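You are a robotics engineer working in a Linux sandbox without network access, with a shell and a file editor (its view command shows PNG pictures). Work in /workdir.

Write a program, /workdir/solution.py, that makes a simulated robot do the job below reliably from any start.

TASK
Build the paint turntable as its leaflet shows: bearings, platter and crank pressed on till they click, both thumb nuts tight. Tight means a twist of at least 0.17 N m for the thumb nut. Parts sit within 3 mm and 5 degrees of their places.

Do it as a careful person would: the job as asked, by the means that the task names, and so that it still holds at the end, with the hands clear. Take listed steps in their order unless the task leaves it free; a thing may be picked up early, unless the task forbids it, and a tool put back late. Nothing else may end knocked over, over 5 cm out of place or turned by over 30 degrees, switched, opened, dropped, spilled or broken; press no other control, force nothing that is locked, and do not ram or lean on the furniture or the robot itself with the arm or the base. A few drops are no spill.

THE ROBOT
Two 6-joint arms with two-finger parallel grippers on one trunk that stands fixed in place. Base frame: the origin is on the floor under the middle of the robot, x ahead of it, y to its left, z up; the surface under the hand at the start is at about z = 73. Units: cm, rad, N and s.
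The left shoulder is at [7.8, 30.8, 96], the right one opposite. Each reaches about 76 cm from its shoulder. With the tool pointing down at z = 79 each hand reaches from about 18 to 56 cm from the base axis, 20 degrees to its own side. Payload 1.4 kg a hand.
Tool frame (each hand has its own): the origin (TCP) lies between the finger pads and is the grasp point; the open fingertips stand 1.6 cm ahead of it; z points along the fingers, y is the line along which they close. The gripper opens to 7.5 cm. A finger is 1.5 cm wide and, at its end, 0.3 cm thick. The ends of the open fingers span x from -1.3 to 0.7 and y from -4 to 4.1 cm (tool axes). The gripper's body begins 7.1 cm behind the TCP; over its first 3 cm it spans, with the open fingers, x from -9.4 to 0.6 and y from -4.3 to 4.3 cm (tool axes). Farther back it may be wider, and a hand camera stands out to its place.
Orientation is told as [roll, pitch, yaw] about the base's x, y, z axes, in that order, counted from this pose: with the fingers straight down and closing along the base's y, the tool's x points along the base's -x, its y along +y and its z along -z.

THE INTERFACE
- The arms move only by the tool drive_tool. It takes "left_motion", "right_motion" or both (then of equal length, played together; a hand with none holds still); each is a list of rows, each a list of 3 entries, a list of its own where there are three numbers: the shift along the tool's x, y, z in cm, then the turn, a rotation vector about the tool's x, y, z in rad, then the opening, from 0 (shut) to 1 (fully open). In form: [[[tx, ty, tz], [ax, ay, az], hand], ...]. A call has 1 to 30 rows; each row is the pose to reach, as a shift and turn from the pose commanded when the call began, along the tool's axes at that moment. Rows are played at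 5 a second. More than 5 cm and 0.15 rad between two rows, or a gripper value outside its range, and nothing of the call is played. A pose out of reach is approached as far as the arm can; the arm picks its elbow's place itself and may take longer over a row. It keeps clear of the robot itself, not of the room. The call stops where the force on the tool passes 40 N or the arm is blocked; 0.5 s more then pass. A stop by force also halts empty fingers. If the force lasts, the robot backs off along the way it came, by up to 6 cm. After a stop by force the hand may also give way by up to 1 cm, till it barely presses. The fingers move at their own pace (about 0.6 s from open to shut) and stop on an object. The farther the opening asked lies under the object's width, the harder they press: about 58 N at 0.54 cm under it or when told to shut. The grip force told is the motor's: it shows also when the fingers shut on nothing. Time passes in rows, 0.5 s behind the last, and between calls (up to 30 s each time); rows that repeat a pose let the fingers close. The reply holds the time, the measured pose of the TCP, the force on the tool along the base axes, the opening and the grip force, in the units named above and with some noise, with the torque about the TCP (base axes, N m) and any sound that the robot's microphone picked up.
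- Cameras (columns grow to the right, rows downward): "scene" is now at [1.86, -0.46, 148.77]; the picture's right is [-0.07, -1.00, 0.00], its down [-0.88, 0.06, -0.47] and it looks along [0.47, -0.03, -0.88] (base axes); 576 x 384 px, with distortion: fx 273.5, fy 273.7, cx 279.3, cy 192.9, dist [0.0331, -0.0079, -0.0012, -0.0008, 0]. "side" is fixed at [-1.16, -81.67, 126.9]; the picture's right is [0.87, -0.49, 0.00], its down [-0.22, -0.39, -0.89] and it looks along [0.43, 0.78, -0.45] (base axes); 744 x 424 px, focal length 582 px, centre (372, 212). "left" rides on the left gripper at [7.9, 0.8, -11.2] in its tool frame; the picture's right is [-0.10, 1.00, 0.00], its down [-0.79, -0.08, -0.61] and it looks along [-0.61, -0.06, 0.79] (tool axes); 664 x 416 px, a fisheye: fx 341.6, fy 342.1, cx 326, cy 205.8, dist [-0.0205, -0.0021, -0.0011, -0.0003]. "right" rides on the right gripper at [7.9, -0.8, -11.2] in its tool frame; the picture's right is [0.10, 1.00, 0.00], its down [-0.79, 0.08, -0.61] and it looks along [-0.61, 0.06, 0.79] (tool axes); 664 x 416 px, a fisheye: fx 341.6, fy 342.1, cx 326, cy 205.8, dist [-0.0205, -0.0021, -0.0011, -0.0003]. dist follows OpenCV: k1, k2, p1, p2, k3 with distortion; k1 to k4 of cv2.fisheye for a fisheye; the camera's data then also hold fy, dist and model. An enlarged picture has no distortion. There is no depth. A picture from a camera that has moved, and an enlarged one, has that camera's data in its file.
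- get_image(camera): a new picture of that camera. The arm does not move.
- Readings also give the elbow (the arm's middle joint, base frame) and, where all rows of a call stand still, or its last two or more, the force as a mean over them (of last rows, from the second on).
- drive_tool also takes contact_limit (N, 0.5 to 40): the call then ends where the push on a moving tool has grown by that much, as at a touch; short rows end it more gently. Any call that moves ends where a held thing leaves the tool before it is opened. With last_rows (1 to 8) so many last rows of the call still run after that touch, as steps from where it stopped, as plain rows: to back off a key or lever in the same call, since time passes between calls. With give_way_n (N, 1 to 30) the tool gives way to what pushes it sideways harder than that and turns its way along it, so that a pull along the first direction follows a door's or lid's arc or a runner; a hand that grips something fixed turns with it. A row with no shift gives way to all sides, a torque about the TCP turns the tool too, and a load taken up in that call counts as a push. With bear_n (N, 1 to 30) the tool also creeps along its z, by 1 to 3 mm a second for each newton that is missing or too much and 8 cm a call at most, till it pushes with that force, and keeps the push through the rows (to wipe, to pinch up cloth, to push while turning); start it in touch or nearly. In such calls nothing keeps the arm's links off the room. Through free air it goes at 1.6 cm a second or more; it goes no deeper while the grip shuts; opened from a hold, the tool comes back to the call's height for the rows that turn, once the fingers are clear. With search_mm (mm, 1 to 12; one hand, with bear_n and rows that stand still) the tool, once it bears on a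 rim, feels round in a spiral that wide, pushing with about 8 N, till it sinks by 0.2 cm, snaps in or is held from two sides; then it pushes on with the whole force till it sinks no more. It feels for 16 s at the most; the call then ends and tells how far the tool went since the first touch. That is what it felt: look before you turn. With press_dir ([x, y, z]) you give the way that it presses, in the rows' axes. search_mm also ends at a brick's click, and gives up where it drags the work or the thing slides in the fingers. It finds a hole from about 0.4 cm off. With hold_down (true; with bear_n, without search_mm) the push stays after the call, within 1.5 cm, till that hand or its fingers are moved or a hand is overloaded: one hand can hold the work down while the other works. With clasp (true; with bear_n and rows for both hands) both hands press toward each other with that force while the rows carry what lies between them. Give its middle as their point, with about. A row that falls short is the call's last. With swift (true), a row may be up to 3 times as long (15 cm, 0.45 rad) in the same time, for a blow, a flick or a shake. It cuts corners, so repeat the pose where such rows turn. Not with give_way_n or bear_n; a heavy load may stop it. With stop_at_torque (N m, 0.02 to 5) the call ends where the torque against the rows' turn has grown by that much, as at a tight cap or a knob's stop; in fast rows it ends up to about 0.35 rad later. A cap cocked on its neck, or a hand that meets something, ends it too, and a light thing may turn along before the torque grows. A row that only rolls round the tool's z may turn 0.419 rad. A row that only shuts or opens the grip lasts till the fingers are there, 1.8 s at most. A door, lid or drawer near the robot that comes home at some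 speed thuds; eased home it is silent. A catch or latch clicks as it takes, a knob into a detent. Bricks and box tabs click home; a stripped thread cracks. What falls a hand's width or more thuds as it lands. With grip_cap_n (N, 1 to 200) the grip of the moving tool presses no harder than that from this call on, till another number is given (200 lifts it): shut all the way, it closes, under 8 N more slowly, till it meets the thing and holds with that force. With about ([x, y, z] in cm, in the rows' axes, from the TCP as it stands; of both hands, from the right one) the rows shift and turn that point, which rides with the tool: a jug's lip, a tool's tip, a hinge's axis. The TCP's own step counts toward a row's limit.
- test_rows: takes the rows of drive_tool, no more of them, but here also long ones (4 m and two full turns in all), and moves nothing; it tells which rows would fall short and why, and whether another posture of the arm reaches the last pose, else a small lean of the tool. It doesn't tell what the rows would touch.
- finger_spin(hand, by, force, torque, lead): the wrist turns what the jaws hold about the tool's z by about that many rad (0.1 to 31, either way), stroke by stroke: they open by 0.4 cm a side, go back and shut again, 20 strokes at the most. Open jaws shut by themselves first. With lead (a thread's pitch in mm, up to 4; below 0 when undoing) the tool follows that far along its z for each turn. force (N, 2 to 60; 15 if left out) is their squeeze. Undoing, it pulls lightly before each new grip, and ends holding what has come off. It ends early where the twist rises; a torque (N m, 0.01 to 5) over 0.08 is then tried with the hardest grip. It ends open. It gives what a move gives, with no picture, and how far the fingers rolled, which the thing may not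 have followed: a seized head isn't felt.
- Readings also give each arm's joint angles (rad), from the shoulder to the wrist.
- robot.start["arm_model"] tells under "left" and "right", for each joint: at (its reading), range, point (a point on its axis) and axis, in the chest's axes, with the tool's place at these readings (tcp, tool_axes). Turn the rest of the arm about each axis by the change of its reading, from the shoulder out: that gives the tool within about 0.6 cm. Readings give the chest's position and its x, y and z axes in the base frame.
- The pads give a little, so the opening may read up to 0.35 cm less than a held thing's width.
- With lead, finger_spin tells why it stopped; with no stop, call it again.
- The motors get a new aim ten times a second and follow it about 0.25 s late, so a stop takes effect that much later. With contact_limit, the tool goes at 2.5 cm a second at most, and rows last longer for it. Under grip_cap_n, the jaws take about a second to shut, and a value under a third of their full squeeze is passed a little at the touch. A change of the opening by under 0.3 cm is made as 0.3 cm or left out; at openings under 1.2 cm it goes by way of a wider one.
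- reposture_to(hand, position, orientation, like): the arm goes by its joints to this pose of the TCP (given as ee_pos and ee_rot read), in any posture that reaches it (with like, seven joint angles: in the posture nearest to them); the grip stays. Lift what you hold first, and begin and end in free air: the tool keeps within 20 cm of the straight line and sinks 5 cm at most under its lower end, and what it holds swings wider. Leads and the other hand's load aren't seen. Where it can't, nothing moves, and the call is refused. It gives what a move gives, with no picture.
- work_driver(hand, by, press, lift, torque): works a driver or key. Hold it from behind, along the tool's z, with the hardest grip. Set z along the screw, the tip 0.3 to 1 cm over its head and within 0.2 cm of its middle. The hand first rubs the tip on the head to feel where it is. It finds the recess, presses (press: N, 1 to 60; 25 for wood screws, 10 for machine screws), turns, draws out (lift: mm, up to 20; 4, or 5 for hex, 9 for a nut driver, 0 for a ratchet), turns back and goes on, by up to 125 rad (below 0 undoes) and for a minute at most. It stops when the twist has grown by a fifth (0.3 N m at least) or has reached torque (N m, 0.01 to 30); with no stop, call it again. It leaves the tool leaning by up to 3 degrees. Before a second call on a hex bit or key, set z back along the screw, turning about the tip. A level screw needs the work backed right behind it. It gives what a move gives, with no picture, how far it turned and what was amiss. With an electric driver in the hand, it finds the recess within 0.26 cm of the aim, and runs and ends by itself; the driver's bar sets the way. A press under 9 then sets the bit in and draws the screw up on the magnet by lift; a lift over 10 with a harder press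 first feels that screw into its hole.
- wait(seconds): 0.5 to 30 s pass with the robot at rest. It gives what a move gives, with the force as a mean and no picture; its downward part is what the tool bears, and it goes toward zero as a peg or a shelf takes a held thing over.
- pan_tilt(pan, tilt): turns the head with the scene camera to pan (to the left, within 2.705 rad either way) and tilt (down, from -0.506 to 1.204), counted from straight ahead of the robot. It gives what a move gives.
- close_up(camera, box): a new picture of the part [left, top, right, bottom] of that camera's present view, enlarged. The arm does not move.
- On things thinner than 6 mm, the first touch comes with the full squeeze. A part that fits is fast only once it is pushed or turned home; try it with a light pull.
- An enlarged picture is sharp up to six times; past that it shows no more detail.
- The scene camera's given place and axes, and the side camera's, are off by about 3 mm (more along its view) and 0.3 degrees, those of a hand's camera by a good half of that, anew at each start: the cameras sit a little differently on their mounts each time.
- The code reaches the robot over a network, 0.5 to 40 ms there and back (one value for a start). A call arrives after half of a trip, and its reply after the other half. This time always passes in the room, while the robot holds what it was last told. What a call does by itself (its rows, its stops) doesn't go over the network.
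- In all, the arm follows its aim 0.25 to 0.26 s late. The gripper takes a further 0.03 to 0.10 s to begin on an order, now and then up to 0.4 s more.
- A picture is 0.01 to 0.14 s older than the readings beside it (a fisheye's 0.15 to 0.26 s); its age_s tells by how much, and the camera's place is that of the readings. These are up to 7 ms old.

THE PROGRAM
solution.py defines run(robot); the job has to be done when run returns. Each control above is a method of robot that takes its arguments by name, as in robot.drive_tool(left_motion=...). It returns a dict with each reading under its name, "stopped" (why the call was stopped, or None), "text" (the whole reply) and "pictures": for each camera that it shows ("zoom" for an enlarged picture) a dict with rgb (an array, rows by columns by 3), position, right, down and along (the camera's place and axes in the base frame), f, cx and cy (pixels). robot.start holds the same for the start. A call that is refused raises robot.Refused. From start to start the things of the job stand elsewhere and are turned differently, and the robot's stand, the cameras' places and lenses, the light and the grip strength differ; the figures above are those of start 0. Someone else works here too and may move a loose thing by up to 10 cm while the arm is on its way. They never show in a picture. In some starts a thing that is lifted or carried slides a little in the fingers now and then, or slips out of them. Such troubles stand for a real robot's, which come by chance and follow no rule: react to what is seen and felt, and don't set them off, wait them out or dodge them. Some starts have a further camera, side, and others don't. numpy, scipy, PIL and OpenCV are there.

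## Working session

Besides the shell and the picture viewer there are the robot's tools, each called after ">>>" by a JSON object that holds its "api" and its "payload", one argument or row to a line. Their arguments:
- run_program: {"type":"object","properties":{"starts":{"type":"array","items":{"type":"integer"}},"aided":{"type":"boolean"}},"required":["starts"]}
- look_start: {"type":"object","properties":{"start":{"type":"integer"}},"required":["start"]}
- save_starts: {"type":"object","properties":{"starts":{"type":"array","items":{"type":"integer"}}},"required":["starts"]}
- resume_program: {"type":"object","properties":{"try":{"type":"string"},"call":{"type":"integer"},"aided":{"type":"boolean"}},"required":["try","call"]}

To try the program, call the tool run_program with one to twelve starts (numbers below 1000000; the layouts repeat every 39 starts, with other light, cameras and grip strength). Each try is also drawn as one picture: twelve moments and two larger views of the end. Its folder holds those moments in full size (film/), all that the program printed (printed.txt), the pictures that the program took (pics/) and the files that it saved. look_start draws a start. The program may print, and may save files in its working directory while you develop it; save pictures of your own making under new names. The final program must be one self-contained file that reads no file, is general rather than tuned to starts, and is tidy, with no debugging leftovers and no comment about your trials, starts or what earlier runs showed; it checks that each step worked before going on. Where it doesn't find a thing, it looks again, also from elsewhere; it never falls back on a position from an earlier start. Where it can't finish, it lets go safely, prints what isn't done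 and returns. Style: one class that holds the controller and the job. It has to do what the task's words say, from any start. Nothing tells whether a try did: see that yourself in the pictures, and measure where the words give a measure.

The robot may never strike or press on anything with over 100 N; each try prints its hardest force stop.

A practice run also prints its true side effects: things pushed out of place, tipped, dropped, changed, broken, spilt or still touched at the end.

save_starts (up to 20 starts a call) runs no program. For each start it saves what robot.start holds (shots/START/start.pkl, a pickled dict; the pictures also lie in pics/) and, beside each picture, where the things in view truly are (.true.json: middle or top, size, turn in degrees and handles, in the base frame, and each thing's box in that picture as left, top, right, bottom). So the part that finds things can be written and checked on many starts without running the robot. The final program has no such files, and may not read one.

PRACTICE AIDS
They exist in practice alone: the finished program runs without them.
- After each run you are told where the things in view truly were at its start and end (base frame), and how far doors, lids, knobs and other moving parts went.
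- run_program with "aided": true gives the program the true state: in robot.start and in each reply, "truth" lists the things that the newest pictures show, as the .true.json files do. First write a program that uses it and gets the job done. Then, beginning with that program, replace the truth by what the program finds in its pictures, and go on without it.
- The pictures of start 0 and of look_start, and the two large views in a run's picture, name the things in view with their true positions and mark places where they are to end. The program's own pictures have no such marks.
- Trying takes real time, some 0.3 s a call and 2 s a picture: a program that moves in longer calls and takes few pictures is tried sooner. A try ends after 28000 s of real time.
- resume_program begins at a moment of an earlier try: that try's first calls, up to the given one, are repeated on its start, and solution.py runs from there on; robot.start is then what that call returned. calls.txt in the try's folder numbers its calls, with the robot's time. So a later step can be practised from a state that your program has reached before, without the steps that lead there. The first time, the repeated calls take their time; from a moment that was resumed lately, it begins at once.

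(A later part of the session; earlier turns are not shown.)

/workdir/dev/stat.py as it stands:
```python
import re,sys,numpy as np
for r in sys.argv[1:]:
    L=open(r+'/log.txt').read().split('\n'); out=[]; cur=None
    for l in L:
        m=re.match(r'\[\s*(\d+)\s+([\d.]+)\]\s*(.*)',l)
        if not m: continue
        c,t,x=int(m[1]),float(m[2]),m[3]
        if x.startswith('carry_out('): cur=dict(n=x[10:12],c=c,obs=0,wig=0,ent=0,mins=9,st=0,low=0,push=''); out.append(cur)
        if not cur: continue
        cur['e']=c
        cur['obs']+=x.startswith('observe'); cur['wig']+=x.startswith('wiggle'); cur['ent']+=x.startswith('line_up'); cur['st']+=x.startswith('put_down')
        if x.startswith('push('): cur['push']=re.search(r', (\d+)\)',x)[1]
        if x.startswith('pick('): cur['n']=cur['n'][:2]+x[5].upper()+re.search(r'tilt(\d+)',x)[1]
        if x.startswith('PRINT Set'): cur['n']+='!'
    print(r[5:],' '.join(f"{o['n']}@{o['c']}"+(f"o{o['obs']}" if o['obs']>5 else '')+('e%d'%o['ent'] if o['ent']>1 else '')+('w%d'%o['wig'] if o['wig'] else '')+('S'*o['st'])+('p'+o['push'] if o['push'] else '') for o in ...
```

>>> {"api": "run_program", "payload": {
  "starts": [45,47,48,50,25,27,67,29,30,70,32,33]
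}}

```text
start 45: the program ran to its end; ended at 1282 s after 852 calls; force stops 0; side effects: none; picture: runs/041_start45/film.png
truly, at the start (base frame, cm): turntable base middle [35.7, -18.3, 75.8], turned -97.0 degrees; blue gear middle [46.6, -3.6, 75.3], turned 48.0 degrees; yellow gear middle [52.1, -36.2, 74.7], turned 58.0 degrees; green gear middle [44.2, -32.1, 75.3], turned 105.0 degrees; spacer sleeve middle [52.4, 8.8, 74.0], turned -70.0 degrees; spacer sleeve middle [47.0, 13.0, 74.0], turned 126.0 degrees; clear cover middle [27.0, -14.3, 74.6], turned -90.0 degrees; ball bearing middle [38.3, 1.0, 73.4], turned 5.0 degrees; ball bearing middle [25.0, 7.7, 73.4], turned 99.0 degrees; ball bearing middle [21.8, -17.2, 73.4], turned -7.0 degrees; thumb nut middle [28.3, -35.2, 73.7], turned -157.0 degrees; thumb nut middle [44.8, -18.9, 73.7], turned -129.0 degrees; white platter middle [32.3, 8.3, 74.0], turned 67.0 degrees; red crank middle [55.0, -28.8, 73.9], turned -115.0 degrees; blue pipe middle [31.5, -43.5, 78.1], turned 90.0 degrees; white pipe middle [36.5, -43.5, 78.1], turned 90.0 degrees
truly, at the end (base frame, cm): turntable base middle [35.6, -18.3, 75.8], turned -98.0 degrees; blue gear middle [36.2, -14.1, 76.5], turned 24.0 degrees; yellow gear middle [35.5, -18.7, 75.8], turned 94.0 degrees; green gear middle [35.1, -22.1, 76.5], turned 129.0 degrees; spacer sleeve middle [34.3, -27.7, 75.6], turned -128.0 degrees; spacer sleeve middle [36.9, -9.0, 75.6], turned 111.0 degrees; clear cover middle [35.6, -18.4, 77.0], turned -98.0 degrees; ball bearing middle [35.5, -18.7, 74.5], turned -3.0 degrees; ball bearing middle [36.2, -14.1, 74.5], turned 1.0 degrees; ball bearing middle [35.1, -22.1, 74.5],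 turned 103.0 degrees; thumb nut middle [34.3, -27.7, 78.1], turned -175.0 degrees; thumb nut middle [36.9, -9.0, 78.1], turned 129.0 degrees; white platter middle [36.2, -14.1, 78.7], turned 148.0 degrees; red crank middle [36.4, -22.0, 79.1], turned 7.0 degrees; blue valve middle [28.2, -60.6, 76.2], turned -145.0 degrees; stop cap middle [29.5, -54.0, 74.5], turned 90.0 degrees
[139] Setback: the right arm stopped: out of reach.
[152] Setback: the left arm stopped: out of reach.
[852] The turntable is built.

start 47: the program ran to its end; ended at 1339 s after 893 calls; force stops 0; side effects: none; picture: runs/041_start47/film.png
truly, at the start (base frame, cm): turntable base middle [44.0, -19.1, 75.8], turned -91.0 degrees; blue gear middle [47.0, -42.7, 75.3], turned 73.0 degrees; yellow gear middle [52.6, -9.2, 74.7], turned 135.0 degrees; green gear middle [61.8, -16.8, 75.3], turned -121.0 degrees; spacer sleeve middle [64.0, -5.8, 74.0], turned -72.0 degrees; spacer sleeve middle [26.4, -26.0, 74.0], turned 36.0 degrees; clear cover middle [32.0, -19.3, 74.6], turned -90.0 degrees; ball bearing middle [38.2, -0.3, 73.4], turned -52.0 degrees; ball bearing middle [36.8, -18.2, 73.4], turned -13.0 degrees; ball bearing middle [32.3, -1.0, 73.4], turned -5.0 degrees; thumb nut middle [33.8, -37.7, 73.7], turned -101.0 degrees; thumb nut middle [56.8, -38.2, 73.7], turned -13.0 degrees; white platter middle [50.3, -0.1, 74.0], turned -29.0 degrees; red crank middle [39.7, -34.7, 73.9], turned -58.0 degrees; blue pipe middle [36.5, -48.5, 78.1], turned 90.0 degrees; white pipe middle [41.5, -48.5, 78.1], turned 90.0 degrees
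truly, at the end (base frame, cm): turntable base middle [43.6, -19.1, 75.8], turned -92.0 degrees; blue gear middle [43.7, -14.8, 76.5], turned 15.0 degrees; yellow gear middle [43.6, -19.5, 75.8], turned -23.0 degrees; green gear middle [43.5, -22.9, 76.5], turned -179.0 degrees; spacer sleeve middle [43.3, -28.6, 75.6], turned -106.0 degrees; spacer sleeve middle [43.9, -9.6, 75.6], turned 148.0 degrees; clear cover middle [43.6, -19.0, 77.0], turned -92.0 degrees; ball bearing middle [43.4, -22.9, 74.5], turned -124.0 degrees; ball bearing middle [43.6, -19.5, 74.5], turned -13.0 degrees; ball bearing middle [43.7, -14.8, 74.5], turned -96.0 degrees; thumb nut middle [43.9, -9.6, 78.1], turned -165.0 degrees; thumb nut middle [43.3, -28.5, 78.1], turned -10.0 degrees; white platter middle [43.7, -14.8, 78.7], turned -39.0 degrees; red crank middle [44.8, -22.8, 79.1], turned 2.0 degrees; blue valve middle [33.2, -65.6, 76.2], turned -145.0 degrees; stop cap middle [34.5, -59.0, 74.5], turned 90.0 degrees
[267] Setback: the green gear is not where it was.
[893] The turntable is built.

start 48: the program ran to its end; ended at 1498 s after 1055 calls; force stops 0; side effects: none; picture: runs/041_start48/film.png
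truly, at the start (base frame, cm): turntable base middle [40.9, -15.3, 75.8], turned -81.0 degrees; blue gear middle [46.7, -33.6, 75.3], turned 145.0 degrees; yellow gear middle [59.8, -35.7, 74.7], turned 176.0 degrees; green gear middle [39.6, 1.7, 75.3], turned 16.0 degrees; spacer sleeve middle [26.4, -14.2, 74.0], turned -15.0 degrees; spacer sleeve middle [27.0, 7.5, 74.0], turned -20.0 degrees; clear cover middle [32.0, -14.3, 74.6], turned -90.0 degrees; ball bearing middle [35.6, 9.2, 73.4], turned 162.0 degrees; ball bearing middle [40.7, 7.2, 73.4], turned -79.0 degrees; ball bearing middle [32.4, 0.4, 73.4], turned -44.0 degrees; thumb nut middle [54.2, -33.0, 73.7], turned 64.0 degrees; thumb nut middle [53.5, -0.7, 73.7], turned 113.0 degrees; white platter middle [61.0, -0.4, 74.0], turned 114.0 degrees; red crank middle [30.3, -37.6, 73.9], turned 68.0 degrees; blue pipe middle [36.5, -43.5, 78.1], turned 90.0 degrees; stop cap middle [34.5, -54.0, 74.5], turned 90.0 degrees
truly, at the end (base frame, cm): turntable base middle [40.7, -15.3, 75.8], turned -81.0 degrees; blue gear middle [40.1, -11.1, 76.5], turned 168.0 degrees; yellow gear middle [40.8, -15.6, 75.8], turned 74.0 degrees; green gear middle [41.4, -19.0, 76.5], turned 43.0 degrees; spacer sleeve middle [42.3, -24.6, 75.6], turned -93.0 degrees; spacer sleeve middle [39.3, -5.9, 75.6], turned -52.0 degrees; clear cover middle [40.8, -15.3, 77.0], turned -81.0 degrees; ball bearing middle [40.8, -15.7, 74.5], turned 153.0 degrees; ball bearing middle [41.4, -19.1, 74.5], turned -140.0 degrees; ball bearing middle [40.1, -11.1, 74.5], turned -136.0 degrees; thumb nut middle [39.3, -5.9, 78.1], turned -27.0 degrees; thumb nut middle [42.2, -24.6, 78.1], turned -58.0 degrees; white platter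 middle [40.1, -11.1, 78.7], turned 168.0 degrees; red crank middle [41.1, -17.7, 79.1], turned 102.0 degrees; blue valve middle [33.2, -60.6, 76.2], turned -145.0 degrees; stop cap middle [34.5, -54.0, 74.5], turned 90.0 degrees
[1055] The turntable is built.

start 50: the program ran to its end; ended at 1235 s after 826 calls; force stops 0; side effects: none; picture: runs/041_start50/film.png
truly, at the start (base frame, cm): turntable base middle [37.8, -18.9, 75.8], turned -90.0 degrees; blue gear middle [52.0, -19.0, 76.0], turned -90.0 degrees; yellow gear middle [45.4, -4.7, 74.7], turned 174.0 degrees; green gear middle [43.0, -39.7, 75.3], turned 73.0 degrees; spacer sleeve middle [59.8, 3.0, 74.0], turned -106.0 degrees; spacer sleeve middle [47.9, 1.2, 74.0], turned 118.0 degrees; clear cover middle [27.0, -19.3, 74.6], turned -90.0 degrees; ball bearing middle [22.7, -10.3, 73.4], turned 159.0 degrees; ball bearing middle [45.9, -7.8, 73.4], turned 96.0 degrees; ball bearing middle [31.6, -18.1, 73.4], turned 172.0 degrees; thumb nut middle [44.7, -31.6, 73.7], turned -77.0 degrees; thumb nut middle [45.9, -26.1, 73.7], turned 106.0 degrees; white platter middle [28.9, -2.7, 74.0], turned 102.0 degrees; red crank middle [53.7, -40.6, 73.9], turned -127.0 degrees; white pipe middle [36.5, -48.5, 78.1], turned 90.0 degrees; blue pipe middle [31.5, -48.5, 78.1], turned 90.0 degrees
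truly, at the end (base frame, cm): turntable base middle [37.5, -18.8, 75.8], turned -90.0 degrees; blue gear middle [37.5, -14.6, 76.5], turned -3.0 degrees; yellow gear middle [37.5, -19.3, 75.8], turned 165.0 degrees; green gear middle [37.5, -22.7, 76.5], turned 75.0 degrees; spacer sleeve middle [37.5, -28.3, 75.6], turned -138.0 degrees; spacer sleeve middle [37.5, -9.4, 75.6], turned -159.0 degrees; clear cover middle [37.5, -18.9, 77.0], turned -90.0 degrees; ball bearing middle [37.5, -22.7, 74.5], turned 40.0 degrees; ball bearing middle [37.5, -19.2, 74.5], turned 179.0 degrees; ball bearing middle [37.5, -14.6, 74.5], turned 171.0 degrees; thumb nut middle [37.5, -9.4, 78.1], turned -158.0 degrees; thumb nut middle [37.5, -28.3, 78.1], turned 96.0 degrees; white platter middle [37.5, -14.6, 78.7], turned 54.0 degrees; red crank middle [38.7, -22.3, 79.1], turned 17.0 degrees; blue pipe middle [31.5, -48.5, 78.1], turned 90.0 degrees; blue valve middle [28.2, -65.6, 76.2], turned -145.0 degrees
[826] The turntable is built.

start 25: the program ran to its end; ended at 1775 s after 1262 calls; force stops 0; side effects: none; picture: runs/041_start25/film.png
truly, at the start (base frame, cm): turntable base middle [40.3, -9.6, 75.8], turned -79.0 degrees; blue gear middle [57.0, -9.0, 76.0], turned -90.0 degrees; yellow gear middle [52.6, 0.3, 74.7], turned 30.0 degrees; green gear middle [31.3, -31.4, 75.3], turned 168.0 degrees; spacer sleeve middle [40.6, 4.6, 74.0], turned -75.0 degrees; spacer sleeve middle [59.0, 10.9, 74.0], turned -5.0 degrees; clear cover middle [32.0, -9.3, 74.6], turned -90.0 degrees; ball bearing middle [50.3, -5.8, 73.4], turned -158.0 degrees; ball bearing middle [29.9, 6.1, 73.4], turned 149.0 degrees; ball bearing middle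 [37.2, 13.4, 73.4], turned 65.0 degrees; thumb nut middle [46.0, -27.3, 73.7], turned -169.0 degrees; thumb nut middle [26.8, -7.2, 73.7], turned 153.0 degrees; white platter middle [48.5, 15.4, 74.0], turned 134.0 degrees; red crank middle [43.2, -33.3, 73.9], turned -180.0 degrees; blue pipe middle [36.5, -38.5, 78.1], turned 90.0 degrees; white pipe middle [41.5, -38.5, 78.1], turned 90.0 degrees
truly, at the end (base frame, cm): turntable base middle [40.3, -9.6, 75.8], turned -81.0 degrees; blue gear middle [39.6, -5.4, 76.5], turned -116.0 degrees; yellow gear middle [40.3, -10.0, 75.8], turned 45.0 degrees; green gear middle [40.8, -13.4, 76.5], turned 160.0 degrees; spacer sleeve middle [38.9, -0.3, 75.6], turned -98.0 degrees; spacer sleeve middle [41.7, -19.0, 75.6], turned -29.0 degrees; clear cover middle [40.2, -9.6, 77.0], turned -81.0 degrees; ball bearing middle [40.3, -10.0, 74.5], turned -80.0 degrees; ball bearing middle [39.6, -5.4, 74.5], turned 59.0 degrees; ball bearing middle [40.9, -13.4, 74.5], turned 43.0 degrees; thumb nut middle [38.8, -0.3, 78.1], turned 124.0 degrees; thumb nut middle [41.7, -19.0, 78.1], turned 145.0 degrees; white platter middle [39.6, -5.4, 78.7], turned 124.0 degrees; red crank middle [40.6, -12.1, 79.1], turned 100.0 degrees; blue valve middle [33.2, -55.6, 76.2], turned -145.0 degrees; orange valve middle [33.0, -62.8, 76.2], turned -110.0 degrees
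[661] Setback: the sleeve does not go on.
[1262] The turntable is built.

start 27: the program ran to its end; ended at 1297 s after 861 calls; force stops 0; side effects: none; picture: runs/041_start27/film.png
truly, at the start (base frame, cm): turntable base middle [38.6, -8.2, 75.8], turned -89.0 degrees; blue gear middle [55.3, -24.2, 75.3], turned -44.0 degrees; yellow gear middle [47.8, 2.9, 74.7], turned -80.0 degrees; green gear middle [45.9, -15.3, 75.3], turned 97.0 degrees; spacer sleeve middle [34.9, 15.8, 74.0], turned -36.0 degrees; spacer sleeve middle [43.3, -27.0, 74.0], turned -139.0 degrees; clear cover middle [27.0, -9.3, 74.6], turned -90.0 degrees; ball bearing middle [40.4, 8.7, 73.4], turned 23.0 degrees; ball bearing middle [28.9, 5.4, 73.4], turned 105.0 degrees; ball bearing middle [58.0, -16.7, 73.4], turned 108.0 degrees; thumb nut middle [31.3, -32.2, 73.7], turned -41.0 degrees; thumb nut middle [31.7, -8.5, 73.7], turned 159.0 degrees; white platter middle [53.7, 12.0, 74.0], turned -148.0 degrees; red crank middle [49.1, -32.6, 73.9], turned 148.0 degrees; blue pipe middle [31.5, -38.5, 78.1], turned 90.0 degrees; white pipe middle [36.5, -38.5, 78.1], turned 90.0 degrees
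truly, at the end (base frame, cm): turntable base middle [38.3, -8.2, 75.8], turned -90.0 degrees; blue gear middle [38.3, -4.0, 76.5], turned 65.0 degrees; yellow gear middle [38.3, -8.6, 75.8], turned 130.0 degrees; green gear middle [38.4, -12.1, 76.5], turned 103.0 degrees; spacer sleeve middle [38.5, -17.7, 75.6], turned -84.0 degrees; spacer sleeve middle [38.3, 1.2, 75.6], turned -100.0 degrees; clear cover middle [38.3, -8.3, 77.0], turned -90.0 degrees; ball bearing middle [38.3, -8.6, 74.5], turned -4.0 degrees; ball bearing middle [38.3, -4.0, 74.5], turned 7.0 degrees; ball bearing middle [38.4, -12.1, 74.5], turned 126.0 degrees; thumb nut middle [38.3, 1.2, 78.1], turned -103.0 degrees; thumb nut middle [38.4, -17.7, 78.1], turned 149.0 degrees; white platter middle [38.3, -4.0, 78.7], turned -174.0 degrees; red crank middle [38.0, -10.8, 79.1], turned 103.0 degrees; blue valve middle [28.2, -55.6, 76.2], turned -145.0 degrees; orange valve middle [28.0, -62.8, 76.2], turned -110.0 degrees
[173] Setback: the fingers miss the blue gear.
[861] The turntable is built.

start 67: the program ran to its end; ended at 1367 s after 879 calls; force stops 0; side effects: none; picture: runs/041_start67/film.png
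truly, at the start (base frame, cm): turntable base middle [38.5, -9.3, 75.8], turned -90.0 degrees; blue gear middle [50.1, 9.2, 75.3], turned 155.0 degrees; yellow gear middle [40.6, 12.2, 74.7], turned 26.0 degrees; green gear middle [38.6, -33.9, 75.3], turned -140.0 degrees; spacer sleeve middle [30.3, 15.5, 74.0], turned 124.0 degrees; spacer sleeve middle [22.5, -3.3, 74.0], turned 41.0 degrees; clear cover middle [27.0, -9.3, 74.6], turned -90.0 degrees; ball bearing middle [45.4, -1.2, 73.4], turned 160.0 degrees; ball bearing middle [31.7, -20.2, 73.4], turned 168.0 degrees; ball bearing middle [31.1, 8.7, 73.4], turned -122.0 degrees; thumb nut middle [32.8, -28.2, 73.7], turned -85.0 degrees; thumb nut middle [52.8, -29.2, 73.7], turned 110.0 degrees; white platter middle [24.1, 8.3, 74.0], turned 165.0 degrees; red crank middle [56.6, -7.2, 73.9], turned 63.0 degrees; white pipe middle [36.5, -38.5, 78.1], turned 90.0 degrees; red pipe middle [41.5, -38.5, 78.1], turned 90.0 degrees
truly, at the end (base frame, cm): turntable base middle [37.9, -9.3, 75.8], turned -92.0 degrees; blue gear middle [38.1, -5.1, 76.5], turned 105.0 degrees; yellow gear middle [37.9, -9.7, 75.8], turned -178.0 degrees; green gear middle [37.8, -13.1, 76.5], turned 170.0 degrees; spacer sleeve middle [38.3, 0.1, 75.6], turned 159.0 degrees; spacer sleeve middle [37.5, -18.8, 75.6], turned -66.0 degrees; clear cover middle [37.9, -9.3, 77.0], turned -93.0 degrees; ball bearing middle [37.8, -13.1, 74.5], turned 151.0 degrees; ball bearing middle [38.1, -5.0, 74.5], turned 146.0 degrees; ball bearing middle [37.9, -9.7, 74.5], turned -145.0 degrees; thumb nut middle [38.3, 0.1, 78.1], turned -156.0 degrees; thumb nut middle [37.6, -18.7, 78.1], turned 170.0 degrees; white platter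 middle [38.1, -5.1, 78.7], turned 100.0 degrees; red crank middle [39.0, -13.4, 79.1], turned -10.0 degrees; blue valve middle [28.2, -55.6, 76.2], turned -145.0 degrees; orange valve middle [28.0, -62.8, 76.2], turned -110.0 degrees
[879] The turntable is built.

start 29: the program ran to its end; ended at 1338 s after 916 calls; force stops 0; side effects: none; picture: runs/041_start29/film.png
truly, at the start (base frame, cm): turntable base middle [35.2, -16.2, 75.8], turned -89.0 degrees; blue gear middle [52.0, -19.0, 76.0], turned -90.0 degrees; yellow gear middle [57.6, 1.7, 74.7], turned 160.0 degrees; green gear middle [41.7, -32.2, 75.3], turned -169.0 degrees; spacer sleeve middle [45.9, -23.0, 74.0], turned 164.0 degrees; spacer sleeve middle [27.5, -1.4, 74.0], turned 69.0 degrees; clear cover middle [27.0, -19.3, 74.6], turned -90.0 degrees; ball bearing middle [22.2, -30.1, 73.4], turned -4.0 degrees; ball bearing middle [42.9, -9.7, 73.4], turned -66.0 degrees; ball bearing middle [35.8, 0.9, 73.4], turned -8.0 degrees; thumb nut middle [31.5, -38.6, 73.7], turned 9.0 degrees; thumb nut middle [56.8, -34.9, 73.7], turned 66.0 degrees; white platter middle [48.4, -0.8, 74.0], turned -174.0 degrees; red crank middle [48.5, -44.6, 73.9], turned 25.0 degrees; white pipe middle [36.5, -48.5, 78.1], turned 90.0 degrees; blue pipe middle [31.5, -48.5, 78.1], turned 90.0 degrees
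truly, at the end (base frame, cm): turntable base middle [35.0, -16.2, 75.8], turned -90.0 degrees; blue gear middle [35.0, -12.0, 76.5], turned 1.0 degrees; yellow gear middle [35.0, -16.6, 75.8], turned 161.0 degrees; green gear middle [35.1, -20.1, 76.5], turned -154.0 degrees; spacer sleeve middle [35.1, -25.6, 75.6], turned -134.0 degrees; spacer sleeve middle [34.9, -6.8, 75.6], turned 31.0 degrees; clear cover middle [35.0, -16.3, 77.0], turned -89.0 degrees; ball bearing middle [35.1, -20.0, 74.5], turned 28.0 degrees; ball bearing middle [35.0, -11.9, 74.5], turned -138.0 degrees; ball bearing middle [35.0, -16.6, 74.5], turned -26.0 degrees; thumb nut middle [35.0, -6.7, 78.1], turned -40.0 degrees; thumb nut middle [35.1, -25.6, 78.1], turned 174.0 degrees; white platter middle [35.0, -12.0, 78.7], turned -121.0 degrees; red crank middle [36.2, -20.7, 79.1], turned -30.0 degrees; blue valve middle [28.2, -65.6, 76.2], turned -145.0 degrees; stop cap middle [29.5, -59.0, 74.5], turned 90.0 degrees
[916] The turntable is built.

start 30: the program ran to its end; ended at 1526 s after 965 calls; force stops 0; side effects: none; picture: runs/041_start30/film.png
truly, at the start (base frame, cm): turntable base middle [43.1, -7.9, 75.8], turned -95.0 degrees; blue gear middle [44.6, 13.6, 75.3], turned -163.0 degrees; yellow gear middle [52.6, -8.1, 74.6], turned -174.0 degrees; green gear middle [50.8, -26.5, 75.3], turned 145.0 degrees; spacer sleeve middle [27.2, -9.9, 74.0], turned 113.0 degrees; spacer sleeve middle [33.7, 11.7, 74.0], turned -161.0 degrees; clear cover middle [32.0, -4.3, 74.6], turned -90.0 degrees; ball bearing middle [50.8, 2.5, 73.4], turned 78.0 degrees; ball bearing middle [27.5, 5.8, 73.4], turned 7.0 degrees; ball bearing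 middle [35.3, 18.5, 73.4], turned 153.0 degrees; thumb nut middle [44.3, -27.5, 73.7], turned 143.0 degrees; thumb nut middle [52.7, -19.8, 73.7], turned -49.0 degrees; white platter middle [55.9, 13.0, 74.0], turned 40.0 degrees; red crank middle [60.6, -19.3, 73.9], turned 123.0 degrees; blue valve middle [33.2, -50.6, 76.2], turned -145.0 degrees; orange valve middle [33.0, -57.8, 76.2], turned -110.0 degrees
truly, at the end (base frame, cm): turntable base middle [43.0, -7.8, 75.8], turned -95.0 degrees; blue gear middle [43.4, -3.6, 76.5], turned 5.0 degrees; yellow gear middle [42.9, -8.2, 75.8], turned -93.0 degrees; green gear middle [42.7, -11.7, 76.5], turned 124.0 degrees; spacer sleeve middle [42.2, -17.3, 75.6], turned -33.0 degrees; spacer sleeve middle [43.7, 1.6, 75.6], turned -113.0 degrees; clear cover middle [43.0, -7.8, 77.0], turned -95.0 degrees; ball bearing middle [42.7, -11.6, 74.5], turned 37.0 degrees; ball bearing middle [43.3, -3.6, 74.5], turned -147.0 degrees; ball bearing middle [43.0, -8.2, 74.5], turned -18.0 degrees; thumb nut middle [43.8, 1.6, 78.1], turned -118.0 degrees; thumb nut middle [42.2, -17.2, 78.1], turned 26.0 degrees; white platter middle [43.4, -3.6, 78.7], turned -3.0 degrees; red crank middle [43.9, -11.6, 79.1], turned 4.0 degrees; orange valve middle [33.0, -57.8, 76.2], turned -110.0 degrees; blue valve middle [33.2, -50.6, 76.2], turned -145.0 degrees
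[152] Setback: the bearing is not where it was.
[965] The turntable is built.

start 70: the program ran to its end; ended at 1436 s after 957 calls; force stops 0; side effects: none; picture: runs/041_start70/film.png
truly, at the start (base frame, cm): turntable base middle [48.5, -4.3, 75.8], turned -90.0 degrees; blue gear middle [63.7, -28.6, 75.3], turned -76.0 degrees; yellow gear middle [58.0, -20.7, 74.7], turned 98.0 degrees; green gear middle [43.3, -21.8, 75.3], turned 71.0 degrees; spacer sleeve middle [49.4, 15.2, 74.0], turned -123.0 degrees; spacer sleeve middle [31.0, 10.1, 74.0], turned 71.0 degrees; clear cover middle [37.0, -4.3, 74.6], turned -90.0 degrees; ball bearing middle [35.8, 11.9, 73.4], turned -44.0 degrees; ball bearing middle [54.6, 0.9, 73.4], turned -165.0 degrees; ball bearing middle [41.6, 15.9, 73.4], turned 136.0 degrees; thumb nut middle [52.2, 10.6, 73.7], turned -104.0 degrees; thumb nut middle [56.5, -6.6, 73.7], turned -94.0 degrees; white platter middle [60.2, 16.8, 74.0], turned 172.0 degrees; red crank middle [42.8, -2.4, 73.9], turned 106.0 degrees; blue pipe middle [41.5, -33.5, 78.1], turned 90.0 degrees; white pipe middle [46.5, -33.5, 78.1], turned 90.0 degrees
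truly, at the end (base frame, cm): turntable base middle [48.4, -4.3, 75.8], turned -90.0 degrees; blue gear middle [48.5, 0.0, 76.5], turned -75.0 degrees; yellow gear middle [48.4, -4.7, 75.8], turned 94.0 degrees; green gear middle [48.4, -8.1, 76.5], turned 21.0 degrees; spacer sleeve middle [48.4, -13.7, 75.6], turned 146.0 degrees; spacer sleeve middle [48.5, 5.2, 75.6], turned 169.0 degrees; clear cover middle [48.5, -4.3, 77.0], turned -91.0 degrees; ball bearing middle [48.5, 0.0, 74.5], turned 156.0 degrees; ball bearing middle [48.4, -8.1, 74.5], turned 175.0 degrees; ball bearing middle [48.4, -4.7, 74.5], turned -135.0 degrees; thumb nut middle [48.5, 5.2, 78.1], turned 26.0 degrees; thumb nut middle [48.4, -13.7, 78.1], turned -118.0 degrees; white platter middle [48.5, 0.0, 78.7], turned 163.0 degrees; red crank middle [48.6, -6.7, 79.1], turned 80.0 degrees; orange valve middle [38.0, -57.8, 76.2], turned -110.0 degrees; blue valve middle [38.2, -50.6, 76.2], turned -145.0 degrees
[957] The turntable is built.

start 32: the program ran to its end; ended at 1437 s after 968 calls; force stops 0; side effects: none; picture: runs/041_start32/film.png
truly, at the start (base frame, cm): turntable base middle [42.6, -17.9, 75.8], turned -92.0 degrees; blue gear middle [50.6, -10.0, 75.3], turned -89.0 degrees; yellow gear middle [58.3, -0.6, 74.7], turned 90.0 degrees; green gear middle [51.9, -35.0, 75.3], turned 65.0 degrees; spacer sleeve middle [59.3, 5.7, 74.0], turned -70.0 degrees; spacer sleeve middle [61.6, -13.3, 74.0], turned 9.0 degrees; clear cover middle [32.0, -14.3, 74.6], turned -90.0 degrees; ball bearing middle [35.2, 9.7, 73.4], turned 12.0 degrees; ball bearing middle [49.0, 0.0, 73.4], turned -132.0 degrees; ball bearing middle [40.3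, 6.2, 73.4], turned 75.0 degrees; thumb nut middle [63.6, -19.8, 73.7], turned -31.0 degrees; thumb nut middle [50.9, -18.9, 73.7], turned 12.0 degrees; white platter middle [48.0, 7.6, 74.0], turned -162.0 degrees; red crank middle [35.2, -33.6, 73.9], turned 126.0 degrees; blue pipe middle [36.5, -43.5, 78.1], turned 90.0 degrees; white pipe middle [41.5, -43.5, 78.1], turned 90.0 degrees
truly, at the end (base frame, cm): turntable base middle [42.5, -17.8, 75.8], turned -94.0 degrees; blue gear middle [42.8, -13.6, 76.5], turned 145.0 degrees; yellow gear middle [42.5, -18.2, 75.8], turned 72.0 degrees; green gear middle [42.2, -21.6, 76.5], turned -35.0 degrees; spacer sleeve middle [43.2, -8.4, 75.6], turned -83.0 degrees; spacer sleeve middle [41.9, -27.3, 75.6], turned -15.0 degrees; clear cover middle [42.4, -17.8, 77.0], turned -94.0 degrees; ball bearing middle [42.8, -13.6, 74.5], turned -140.0 degrees; ball bearing middle [42.2, -21.6, 74.5], turned -148.0 degrees; ball bearing middle [42.5, -18.2, 74.5], turned 129.0 degrees; thumb nut middle [41.8, -27.3, 78.1], turned -50.0 degrees; thumb nut middle [43.2, -8.4, 78.1], turned -116.0 degrees; white platter middle [42.8, -13.6, 78.7], turned 146.0 degrees; red crank middle [42.1, -20.2, 79.1], turned 92.0 degrees; blue valve middle [33.2, -60.6, 76.2], turned -145.0 degrees; orange valve middle [33.0, -67.8, 76.2], turned -110.0 degrees
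[42] Setback: the right camera does not find the base.
[907] Setback: the right arm stopped: out of reach.
[968] The turntable is built.

start 33: the program ran to its end; ended at 475 s after 299 calls; force stops 0; side effects: none; picture: runs/041_start33/film.png
truly, at the start (base frame, cm): turntable base middle [39.5, -22.7, 75.8], turned -96.0 degrees; blue gear middle [52.0, -19.0, 76.0], turned -90.0 degrees; yellow gear middle [47.7, -11.8, 74.6], turned 47.0 degrees; green gear middle [46.4, -2.8, 75.3], turned 178.0 degrees; spacer sleeve middle [35.8, -6.9, 74.0], turned -106.0 degrees; spacer sleeve middle [39.5, 3.5, 74.0], turned -30.0 degrees; clear cover middle [27.0, -19.3, 74.6], turned -90.0 degrees; ball bearing middle [21.3, -22.4, 73.4], turned 116.0 degrees; ball bearing middle [46.6, -19.2, 73.4], turned -3.0 degrees; ball bearing middle [24.6, 2.1, 73.4], turned 78.0 degrees; thumb nut middle [42.7, -38.4, 73.7], turned -52.0 degrees; thumb nut middle [30.5, -44.4, 73.7], turned 72.0 degrees; white platter middle [54.8, -1.3, 74.0], turned -24.0 degrees; red crank middle [27.7, -34.4, 73.9], turned -108.0 degrees; blue pipe middle [31.5, -48.5, 78.1], turned 90.0 degrees; white pipe middle [36.5, -48.5, 78.1], turned 90.0 degrees
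truly, at the end (base frame, cm): turntable base middle [39.5, -22.7, 75.8], turned -96.0 degrees; blue gear middle [52.0, -19.0, 76.0], turned -90.0 degrees; yellow gear middle [47.7, -11.8, 74.6], turned 47.0 degrees; green gear middle [46.4, -2.8, 75.3], turned 178.0 degrees; spacer sleeve middle [35.8, -6.9, 74.0], turned -106.0 degrees; spacer sleeve middle [39.5, 3.5, 74.0], turned -30.0 degrees; clear cover middle [27.0, -19.3, 74.6], turned -90.0 degrees; ball bearing middle [21.3, -22.4, 73.4], turned 116.0 degrees; ball bearing middle [46.6, -19.2, 73.4], turned -3.0 degrees; ball bearing middle [24.6, 2.1, 73.4], turned 78.0 degrees; thumb nut middle [42.7, -38.4, 73.7], turned -52.0 degrees; thumb nut middle [30.5, -44.4, 73.7], turned 72.0 degrees; white platter middle [54.8, -1.3, 74.0], turned -24.0 degrees; red crank middle [27.7, -34.4, 73.9], turned -108.0 degrees; blue valve middle [28.2, -65.6, 76.2], turned -145.0 degrees; stop cap middle [29.5, -59.0, 74.5], turned 90.0 degrees
[21] Setback: the left arm stopped: out of reach.
[51] Setback: the left arm stopped: out of reach.
[82] Setback: the left arm stopped: out of reach.
[112] Setback: the left arm stopped: out of reach.
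[142] Setback: the left arm stopped: out of reach.
[172] Setback: the left arm stopped: out of reach.
[203] Setback: the left arm stopped: out of reach.
[233] Setback: the left arm stopped: out of reach.
[264] Setback: the left arm stopped: out of reach.
[295] Setback: the left arm stopped: out of reach.
[299] Not done: bearing, bearing, bearing, blue gear, yellow gear, green gear, sleeve, sleeve, cover, thumb nut, thumb nut, platter, crank.
```

```bash
cd /workdir && head -40 runs/041_start33/log.txt | sed 's/  */ /g' | cut -c1-420; grep -h "out of reach" runs/041_start45/log.txt runs/041_start32/log.txt | grep "> drive" | cut -c1-460
```

```text
[ 0 0.0] survey()
[ 1 3.4] travel(right, [-1.35 0.05 1.8 1.15 1.57 0. ]) tcp [ 11.63 -56.91 96.91] w 7.5 F [0.1, 0.4, -3.6] q [-77.6 2.64 103.51 65.66 90.89 -0.19] miss [-0.25 -0.23 0.37 -0.23 0.89 -0.19]
[ 2 6.5] travel(left, [-1.35 0.05 1.8 1.15 1.57 0. ]) tcp [12.02 56.84 97. ] w 7.5 F [2.2, 5.4, 1.9] q [-77.43 2.67 103.28 65.86 89.8 -0.2 ] miss [-0.09 -0.19 0.14 -0.03 -0.2 -0.2 ]
[ 3 7.8] > pan_tilt None 
[ 9 7.8] collect(ns, arr)
[ 9 7.8] =collect missing 
[ 9 7.8] =survey missing base [ 39.3 -22.72 74.6 ] -96.3
[ 9 7.8] calibrate(left)
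[ 10 22.4] travel(left, [1.02 1.04 0.78 0.86 1.58 0.01], 7.50) tcp [ 35.28 -18.43 85.15] w 7.5 F [-6.5, 12.0, 0.3] q [58.9 59.92 45.11 49.08 90.48 0.88] miss [ 0.38 0.06 0.25 -0.43 0.13 0.15]
[ 12 23.5] fit pic12 score 0.59 n 112 d(mm) [-1.42 -0.27 -1.86] (deg) [0.01 0.01 0.01] at [ 35.29 -18.49 85.39] lean 154.1
[ 14 24.6] fit pic14 score 0.51 n 584 d(mm) [-16.23 3.87 -6.09] (deg) [-2.15 3.32 -1.1 ] at [ 39.87 -21.15 73.99] lean 4.0
[ 15 27.8] travel(left, [ 0.82 1.11 0.71 1. 1.08 -0.91], 7.50) tcp [ 40.59 -15.46 84.95] w 7.5 F [-5.7, 4.5, 0.5] q [ 46.92 63.22 40.69 57.12 62.16 -51.53] miss [-0.2 -0.26 -0.23 -0.38 0.15 0.74]
[ 17 28.8] fit pic17 score 0.60 n 575 d(mm) [ 1.8 1.33 -0.95] (deg) [-1. 0.5 -0.42] at [ 39.75 -23.32 74.5 ] lean 1.1
[ 18 31.6] travel(left, [ 1.01 0.82 1.29 0.49 1.58 -0.02], 7.50) tcp [ 34.53 -16.62 83.88] w 7.5 F [5.8, -8.3, -1.0] q [57.76 47.41 73.9 28.89 90.12 -1.69] miss [-0.04 0.58 0.05 0.55 -0.27 -0.58]
[ 20 32.6] fit pic20 score 0.52 n 579 d(mm) [ 0.13 -1.52 2.21] (deg) [-0.46 -0.01 0.01] at [ 39.73 -23.19 74.82] lean 0.5
[ 21 35.2] > drive_tool None left hand out of reach, approached as far as the arm can: row 8 (row 8: the arm would meet the robot's body; short by 0.5 cm and 0.07 rad)
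[ 21 35.2] !! travel Setback the left arm stopped: out of reach
[ 21 35.2] PRINT Setback: the left arm stopped: out of reach.
[ 21 35.2] free_hands()
[ 24 38.3] > reposture_to None 
[ 24 38.3] anchor(left) tcp [ 30.96 -20.81 83.19] w 7.5 F [-0.6, 0.3, -0.3]
[ 24 38.3] survey([-0.12,1.12])
[ 25 44.9] travel(left, [-1.35 0.05 1.8 1.15 1.57 0. ]) tcp [12.67 57.79 97.24] w 7.5 F [2.1, 5.1, 1.8] q [-77.53 2.32 102.82 66.44 89.87 -0.12] miss [-0.18 -0.55 -0.31 0.55 -0.13 -0.12]
[ 26 46.0] > pan_tilt None 
[ 32 46.0] collect(ns, arr)
[ 32 46.0] =collect missing 
[ 32 46.0] =survey missing base [ 39.89 -23.21 74.6 ] -96.6
[ 32 46.0] survey()
[ 33 55.8] > pan_tilt None 
[ 39 55.8] collect(ns, arr)
[ 39 55.8] =collect missing 
[ 39 55.8] =survey missing base [ 39.89 -23.21 74.6 ] -96.6
[ 39 55.8] calibrate(left)
[ 40 70.8] travel(left, [ 1. 1.12 0.63 1. 1.57 -0.02], 7.50) tcp [ 35.82 -18.62 85.3 ] w 7.5 F [-6.6, 11.6, -1.8] q [57.92 63.51 38.12 56.34 90.61 -2.18] miss [ 0.4 -0.74 1.87 -0.79 0.41 -1.14]
[ 42 71.8] fit pic42 score 0.57 n 114 d(mm) [-0.01 -0.02 0.07] (deg) [ 0.01 -0. -0.01] at [ 35.84 -18.63 85.31] lean 154.5
[ 44 73.0] fit pic44 score 0.51 n 587 d(mm) [-0.13 2.33 2.86] (deg) [-0.51 0.22 0.06] at [ 40.13 -23.22 74.89] lean 0.6
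[ 45 76.1] travel(left, [ 0.82 1.16 0.61 1.06 1.09 -0.9 ], 7.50) tcp [ 41.41 -16.22 85.22] w 7.5 F [0.3, -1.6, 1.9] q [ 47.03 66.84 32.87 60.82 62.44 -51.21] miss [-0.18 0.39 -1.95 -0.01 0.17 0.46]
[ 47 77.1] fit pic47 score 0.60 n 575 d(mm) [ 1.28 0.03 -1.71] (deg) [-0.62 0.24 -0.45] at [ 40.07 -23.52 74.43] lean 0.7
[ 48 80.0] travel(left, [ 1.01 0.83 1.26 0.51 1.58 -0.01], 7.50) tcp [ 35.16 -17.05 83.93] w 7.5 F [5.8, -7.5, -1.4] q [57.61 48.12 72.4 29.79 90.45 -1.12] miss [-0.1 0.43 0.21 0.5 -0.07 -0.32]
[ 50 81.0] fit pic50 score 0.51 n 581 d(mm) [ 1.22 -1.43 2.36] (deg) [-0.32 -0.09 0.08] at [ 40.07 -23.52 74.84] lean 0.3
[ 139  170.6]       > drive_tool None right hand out of reach, approached as far as the arm can: row 2 (row 2: the arm would meet the robot's body; short by 0.3 cm and 0.087 rad)
[ 152  194.5]       > drive_tool None left hand out of reach, approached as far as the arm can: row 29 (row 29: the arm would meet the robot's body; short by 0.6 cm and 0.017 rad)
[ 907 1355.6]        > drive_tool None right hand out of reach, approached as far as the arm can: row 14 (row 14: the arm would meet the robot's body; short by 0.3 cm and 0.105 rad)
```

```bash
cd /workdir && python dev/stat.py runs/041_*; grep -h "> drive_tool.*out of reach" runs/03[5-9]*/log.txt runs/04*/log.txt | cut -c1-330 | sed 's/  */ /g' | sort -u -k6 | head -30
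```

```text
041_start25 beR8@41p21 beR0@116p21 beR16@173p21 blR22@220 yeR23@268o7 grR1@332o9 slR8@404 slL40!@448o31e5w5S slR0@681 coR0@720 thR0@765 thR8@928o7 plL7@1113p21 crR1@1155o7Sp21 real 3012 cpu 98 rss 254
041_start27 beR8@42p21 beR16@86p21 beR24@127p14 blR1!@164 blR0@185 yeR7@225 grR7@266o7 slR0@314 slR24@361o7w1 coR0@414 thR0@460 thR16@584 plL8@724o6p21 crR16@786Sp21 real 2092 cpu 78 rss 251
041_start29 beR8@40p14 beR8@89p14 beR8@145p21 blR1@193 yeL31@221o9 grR1@289o6 slR0@336 slR0@383 coR0@419 thR0@458 thR8@626 plR8@773p21 crR1@814o6SSp21 real 2195 cpu 87 rss 288
041_start30 beR8@42p21 beL8@94p14 beL24!@149 beL24@164p21 blL1@213 yeR29@257 grR7@299o6 slL0@348o6w1 slR0@406o10e2w2 coR0@476 thR8@519 thR0@668 plL16@807p28 crR8@855SSp21 real 2465 cpu 103 rss 276
041_start32 beR0@91p14 beR0@139p21 beR16@184p21 blR1@223 yeR32@266 grR0@308o9 slL32@361 slR40@405 coR16@455 thR0@489 thR46@650o6w1 plR25@813p21 crR28!@859SSS crR17@926p21 real 2385 cpu 103 rss 283
041_start33  real 566 cpu 167 rss 241
041_start45 beR8@41p21 beR8@96p21 beR7!@135 beL32!@151 beL40@164p14 blR26@214 yeR7@257o7 grR0@300o8 slL0@355 slR32@392 coR0@436 thR0@467 thR0@601 plR1@740p21 crR1@779Sp14 real 2074 cpu 82 rss 285
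041_start47 beR8@42p21 beR0@86p21 beR8@131p21 blR3@179 yeR7@216 grR31!@264 grR31@278o6S slR0@356 slR40@394 coR0@451 thR0@490 thR16@632 plR25@775p21 crR1@816Sp21 real 2207 cpu 84 rss 269
041_start48 beR8@38p21 beR8@90p21 beR16@144o6p27 blR3@222 yeR8@272o12w1 grR1@344o9 slR0@417 slR0@458 coR0@499 thR0@533 thR16@674 plL25@849o6Sp21 crR7@939SSp21 real 2464 cpu 93 rss 321
041_start50 beR8@40p21 beR8@86p21 beR8@131p21 blR1@176 yeR27@216o6 grR0@260o6 slR8@303w1 slR40@343o6 coR0@401 thR0@432 thR8@570 plR1@700p21 crR1@742o6Sp14 real 2126 cpu 68 rss 264
041_start67 beR0@41p21 beR8@93p21 beR8@148p21 blL1@203 yeL9@246o8 grR0@308o7 slL0@360 slR0@391 coR0@423 thR0@463 thR0@586 plR1@733p21 crR1@774SSp21 real 2214 cpu 85 rss 300
041_start70 beL8@43p21 beL24@98p21 beL32@141p14 blR32@200 yeR23@234o7 grR0@293o7w1 slL0@344 slL40@385w1 coR8@427 thL8@468 thR24@629 plL25@778o7p21 crR16@845SSp21 real 2371 cpu 89 rss 247
[ 629 778.7] > drive_tool None left hand out of reach, approached as far as the arm can: row 1 (row 1: the arm can't take that pose from this posture; short by 0.0 cm and 0.052 rad)
[ 152 194.5] > drive_tool None left hand out of reach, approached as far as the arm can: row 29 (row 29: the arm would meet the robot's body; short by 0.6 cm and 0.017 rad)
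[ 21 35.2] > drive_tool None left hand out of reach, approached as far as the arm can: row 8 (row 8: the arm would meet the robot's body; short by 0.5 cm and 0.07 rad)
[ 112 180.0] > drive_tool None left hand out of reach, approached as far as the arm can: row 9 (row 9: the arm would meet the robot's body; short by 0.6 cm and 0.07 rad)
[ 51 83.8] > drive_tool None left hand out of reach, approached as far as the arm can: row 9 (row 9: the arm would meet the robot's body; short by 0.7 cm and 0.087 rad)
[ 411 601.8] > drive_tool None right hand out of reach, approached as far as the arm can: row 13 (row 13: the arm would meet the robot's body; short by 0.1 cm and 0.052 rad)
[ 907 1355.6] > drive_tool None right hand out of reach, approached as far as the arm can: row 14 (row 14: the arm would meet the robot's body; short by 0.3 cm and 0.105 rad)
[ 139 170.6] > drive_tool None right hand out of reach, approached as far as the arm can: row 2 (row 2: the arm would meet the robot's body; short by 0.3 cm and 0.087 rad)
```

```bash
cd /workdir && f(){ awk -v a=$2 -v b=$3 '{n=substr($0,2,4)+0; if(n>=a&&n<=b) print}' runs/$1/log.txt | sed 's/  */ /g' | cut -c1-215; }; f 041_start45 135 168; echo; f 041_start32 893 912; grep -l " 411 .*would meet" runs/*/log.txt
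```

```text
[ 135 164.4] glide(right, [ 36.02 -19.13 80.89], 10.00) tcp [ 36.05 -19.12 80.85] w 1.55 F [-1.1, 0.1, -3.4] err(mm) [ 0.27 0.09 -0.35] deg [0.1 0.18 0. ]
[ 135 164.4] CHECKPOINT 135
[ 135 164.4] carry_out(bearing)
[ 135 164.4] fetch(bearing)
[ 135 164.4] pick(right bearing c4.5 w2.6 o4.4 tilt8 at [ 22.22 -17.36 73. ] lean 0)
[ 136 168.3] travel(right, [ 0.75 0.03 2.55 0.46 1.48 -0.75], 4.40) tcp [ 22.12 -17.6 80.38] w 4.37 F [4.1, 2.2, -0.8] q [ 42.86 1.35 146.56 26.37 84.71 -42.59] miss [-0.26 -0.16 0.22 0.15 -0.08 0.13]
[ 138 169.3] fit pic138 score 0.67 n 509 d(mm) [-3.04 3.15 1.26] (deg) [0.4 0.16 0.06] at [ 21.92 -17.05 73.13] lean 0.6
[ 138 169.3] pick(right bearing c4.4 w2.6 o4.4 tilt7 at [ 21.92 -17.05 73.13] lean 1)
[ 139 170.6] > drive_tool None right hand out of reach, approached as far as the arm can: row 2 (row 2: the arm would meet the robot's body; short by 0.3 cm and 0.087 rad)
[ 139 170.6] !! travel Setback the right arm stopped: out of reach
[ 139 170.6] PRINT Setback: the right arm stopped: out of reach.
[ 139 170.6] free_hands()
[ 141 173.9] glide(right, [ 22.07 -17.8 83.68], 5) tcp [ 21.78 -18.17 83.81] w 5.37 F [-0.4, -0.3, -4.4] err(mm) [-2.9 -3.7 1.25] deg [-0.09 0.1 0.23]
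[ 143 175.6] > reposture_to None 
[ 143 175.6] anchor(right) tcp [ 21.7 -18.15 83.81] w 5.37 F [-1.0, -0.4, -0.3]
[ 143 175.6] survey([-0.12,1.12])
[ 144 181.2] travel(right, [-1.35 0.05 1.8 1.15 1.57 0. ]) tcp [ 11.82 -56.89 96.86] w 5.37 F [0.4, 4.8, -2.9] q [-77.23 3.37 102.95 65.79 90.29 -0. ] miss [ 0.12 0.5 -0.18 -0.1 0.29 -0. ]
[ 145 182.2] > pan_tilt None 
[ 151 182.2] collect(ns, arr)
[ 151 182.2] =collect missing 
[ 151 182.2] =survey missing base [ 35.8 -18.67 74.6 ] -97.3
[ 151 182.2] carry_out(bearing)
[ 151 182.2] fetch(bearing)
[ 151 182.2] pick(left bearing c7.3 w2.6 o4.4 tilt32 at [ 22.17 -17.39 73. ] lean 0)
[ 152 194.5] > drive_tool None left hand out of reach, approached as far as the arm can: row 29 (row 29: the arm would meet the robot's body; short by 0.6 cm and 0.017 rad)
[ 152 194.5] !! travel Setback the left arm stopped: out of reach
[ 152 194.5] PRINT Setback: the left arm stopped: out of reach.
[ 152 194.5] free_hands()
[ 154 198.4] glide(left, [ 22.46 -16.72 83.71], 5) tcp [ 22.69 -17.3 83.08] w 5.4 F [1.3, -0.8, -4.7] err(mm) [ 2.27 -5.71 -6.32] deg [-0.11 -0.56 0.3 ]
[ 156 200.2] > reposture_to None 
[ 156 200.2] anchor(left) tcp [ 22.71 -17.24 83.03] w 5.4 F [-0.2, 0.0, -0.2]
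[ 156 200.2] survey([0.10,1.00])
[ 157 206.5] travel(left, [-1.35 0.05 1.8 1.15 1.57 0. ]) tcp [11.98 57.56 96.82] w 5.4 F [2.2, 5.2, 1.7] q [-77.44 2.76 102.99 66.23 90.34 0.37] miss [-0.09 -0.1 -0.14 0.34 0.34 0.37]
[ 158 207.7] > pan_tilt None 
[ 164 207.7] collect(ns, arr)
[ 164 207.7] =collect missing 
[ 164 207.7] =survey missing base [ 35.8 -18.67 74.6 ] -97.3
[ 164 207.7] carry_out(bearing)
[ 164 207.7] fetch(bearing)
[ 164 207.7] pick(left bearing c10.0 w2.6 o4.4 tilt40 at [ 22.22 -17.21 73. ] lean 0)
[ 166 221.9] travel(left, [ 1.06 1.02 1.04 1.09 0.84 -1.53], 4.40) tcp [ 22.59 -16.88 80.08] w 4.4 F [-6.4, 7.8, -0.1] q [ 61.13 58.53 59.96 61.75 48.3 -87.89] miss [ 0.27 0. 0.57 -0.54 0.18 -0.02]
[ 168 222.9] fit pic168 score 0.65 n 503 d(mm) [-3.59 -1.27 0.71] (deg) [-0.32 0.72 -0.01] at [ 21.86 -17.34 73.08] lean 0.8

[ 893 1338.6] travel(right, [-0.35 0.41 2.33 0.63 1.15 1.08], 6.26) tcp [ 29.41 -27.34 80.34] w 6.23 F [-5.3, 1.5, 2.6] q [-20.09 23.47 133.04 35.92 66.37 62.21] miss [-0.08 0.25 -0.41 0.07 0.22 0.27]
[ 895 1339.6] fit pic895 score 0.62 n 313 d(mm) [-1.56 -2.16 -0.53] (deg) [-0.07 0.25 0.15] at [ 27.72 -25.92 73.79] lean 89.4
[ 896 1341.7] glide(right, [ 29.05 -27.15 76.3 ], 5) tcp [ 28.73 -27.12 76.21] w 6.23 F [-0.6, -0.6, 3.0] err(mm) [-3.16 0.31 -0.86] deg [0.4 0.09 0.14]
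[ 898 1342.7] fit pic898 score 0.62 n 300 d(mm) [ 0.32 -0.18 0.69] (deg) [-1.16 0.15 -0.77] at [ 27.76 -25.99 73.77] lean 88.3
[ 899 1344.3] glide(right, [ 29.1 -27.19 74.71], 5) tcp [ 29.31 -27.27 74.8 ] w 6.23 F [-4.8, 0.2, 4.3] err(mm) [ 2.12 -0.77 0.88] deg [-0.01 0.09 0.05]
[ 899 1344.3] close_in(right, [ 29.04 -26.59 73.73], 0.50)
[ 901 1346.3] nudge(right, [0.1 0. 1.15], [ 29.04 -26.59 73.73]) w 6.23 F [-1.2, 0.4, 0.2] pulses 2 d(mm) [ 1.94 -0.54 1.21] brk [1.64 1.68 0.87]
[ 902 1347.4] lower(right, 0.12) tcp [ 29.27 -27.23 74.81] w 6.23 F [-0.6, -0.7, 4.0]
[ 902 1347.4] nudge(right, [0.1 0. 1.15], [ 29.04 -26.59 73.73]) w 6.23 F [-0.6, -0.7, 4.0] pulses 0 d(mm) [ 1.73 -0.34 1.01] brk [1.64 1.68 0.87]
[ 902 1347.4] nudge(right, [0.1 0. 1.15], [ 29.04 -26.59 73.73]) w 6.23 F [-0.6, -0.7, 4.0] pulses 0 d(mm) [ 1.73 -0.34 1.01] brk [1.64 1.68 0.87]
[ 902 1347.4] =close_in w 6.23 F [-0.6, -0.7, 4.0] d(mm) [ 1.73 -0.34 1.01]
[ 904 1350.4] glide(right, [ 29.26 -27.24 80.34], 10.00) tcp [ 29.57 -27.36 80.46] w 4.41 F [-0.2, -0.9, -4.0] err(mm) [ 3.06 -1.23 1.17] deg [-0.59 -0.28 -0.22]
[ 906 1351.4] fit pic906 score 0.75 n 201 d(mm) [-0.57 3.15 -0.29] (deg) [ 1.16 -0.01 -5.42] at [ 28.16 -26.07 79.63] lean 89.1
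[ 906 1351.4] put_down(right, crank)
[ 906 1351.4] plan_put_down(right, crank) -> [ 29.46 -30.8 74.77] w 4.41 F [-0.5, 0.4, -2.8]
[ 907 1355.6] > drive_tool None right hand out of reach, approached as far as the arm can: row 14 (row 14: the arm would meet the robot's body; short by 0.3 cm and 0.105 rad)
[ 907 1355.6] !! travel Setback the right arm stopped: out of reach
[ 907 1355.6] PRINT Setback: the right arm stopped: out of reach.
[ 907 1355.6] free_hands()
[ 909 1359.0] glide(right, [ 27.5 -29.45 84.82], 5) tcp [ 27.63 -29.59 85.07] w 4.41 F [0.7, 1.3, -2.9] err(mm) [ 1.32 -1.46 2.5 ] deg [ 0.03 -1.13 -2.02]
[ 911 1360.8] > reposture_to None 
[ 911 1360.8] anchor(right) tcp [ 27.61 -29.56 85.06] w 4.41 F [0.4, 0.8, -0.8]
[ 911 1360.8] put_down(right)
[ 911 1360.8] plan_put_down(right, None) -> [ 32.07 -34.13 74.77] w 4.41 F [0.4, 0.8, -0.8]
[ 912 1365.4] travel(right, [ 0.21 0.2 2.68 -0.1 2.41 1.09], None) tcp [ 32.12 -33.94 78.51] w 4.41 F [1.5, -1.2, 3.8] q [ 11.95 12.06 153.58 -5.91 137.42 62.25] miss [ 0.03 0.61 -0.21 -0.19 -0.65 -0.02]
runs/039_start6/log.txt
```

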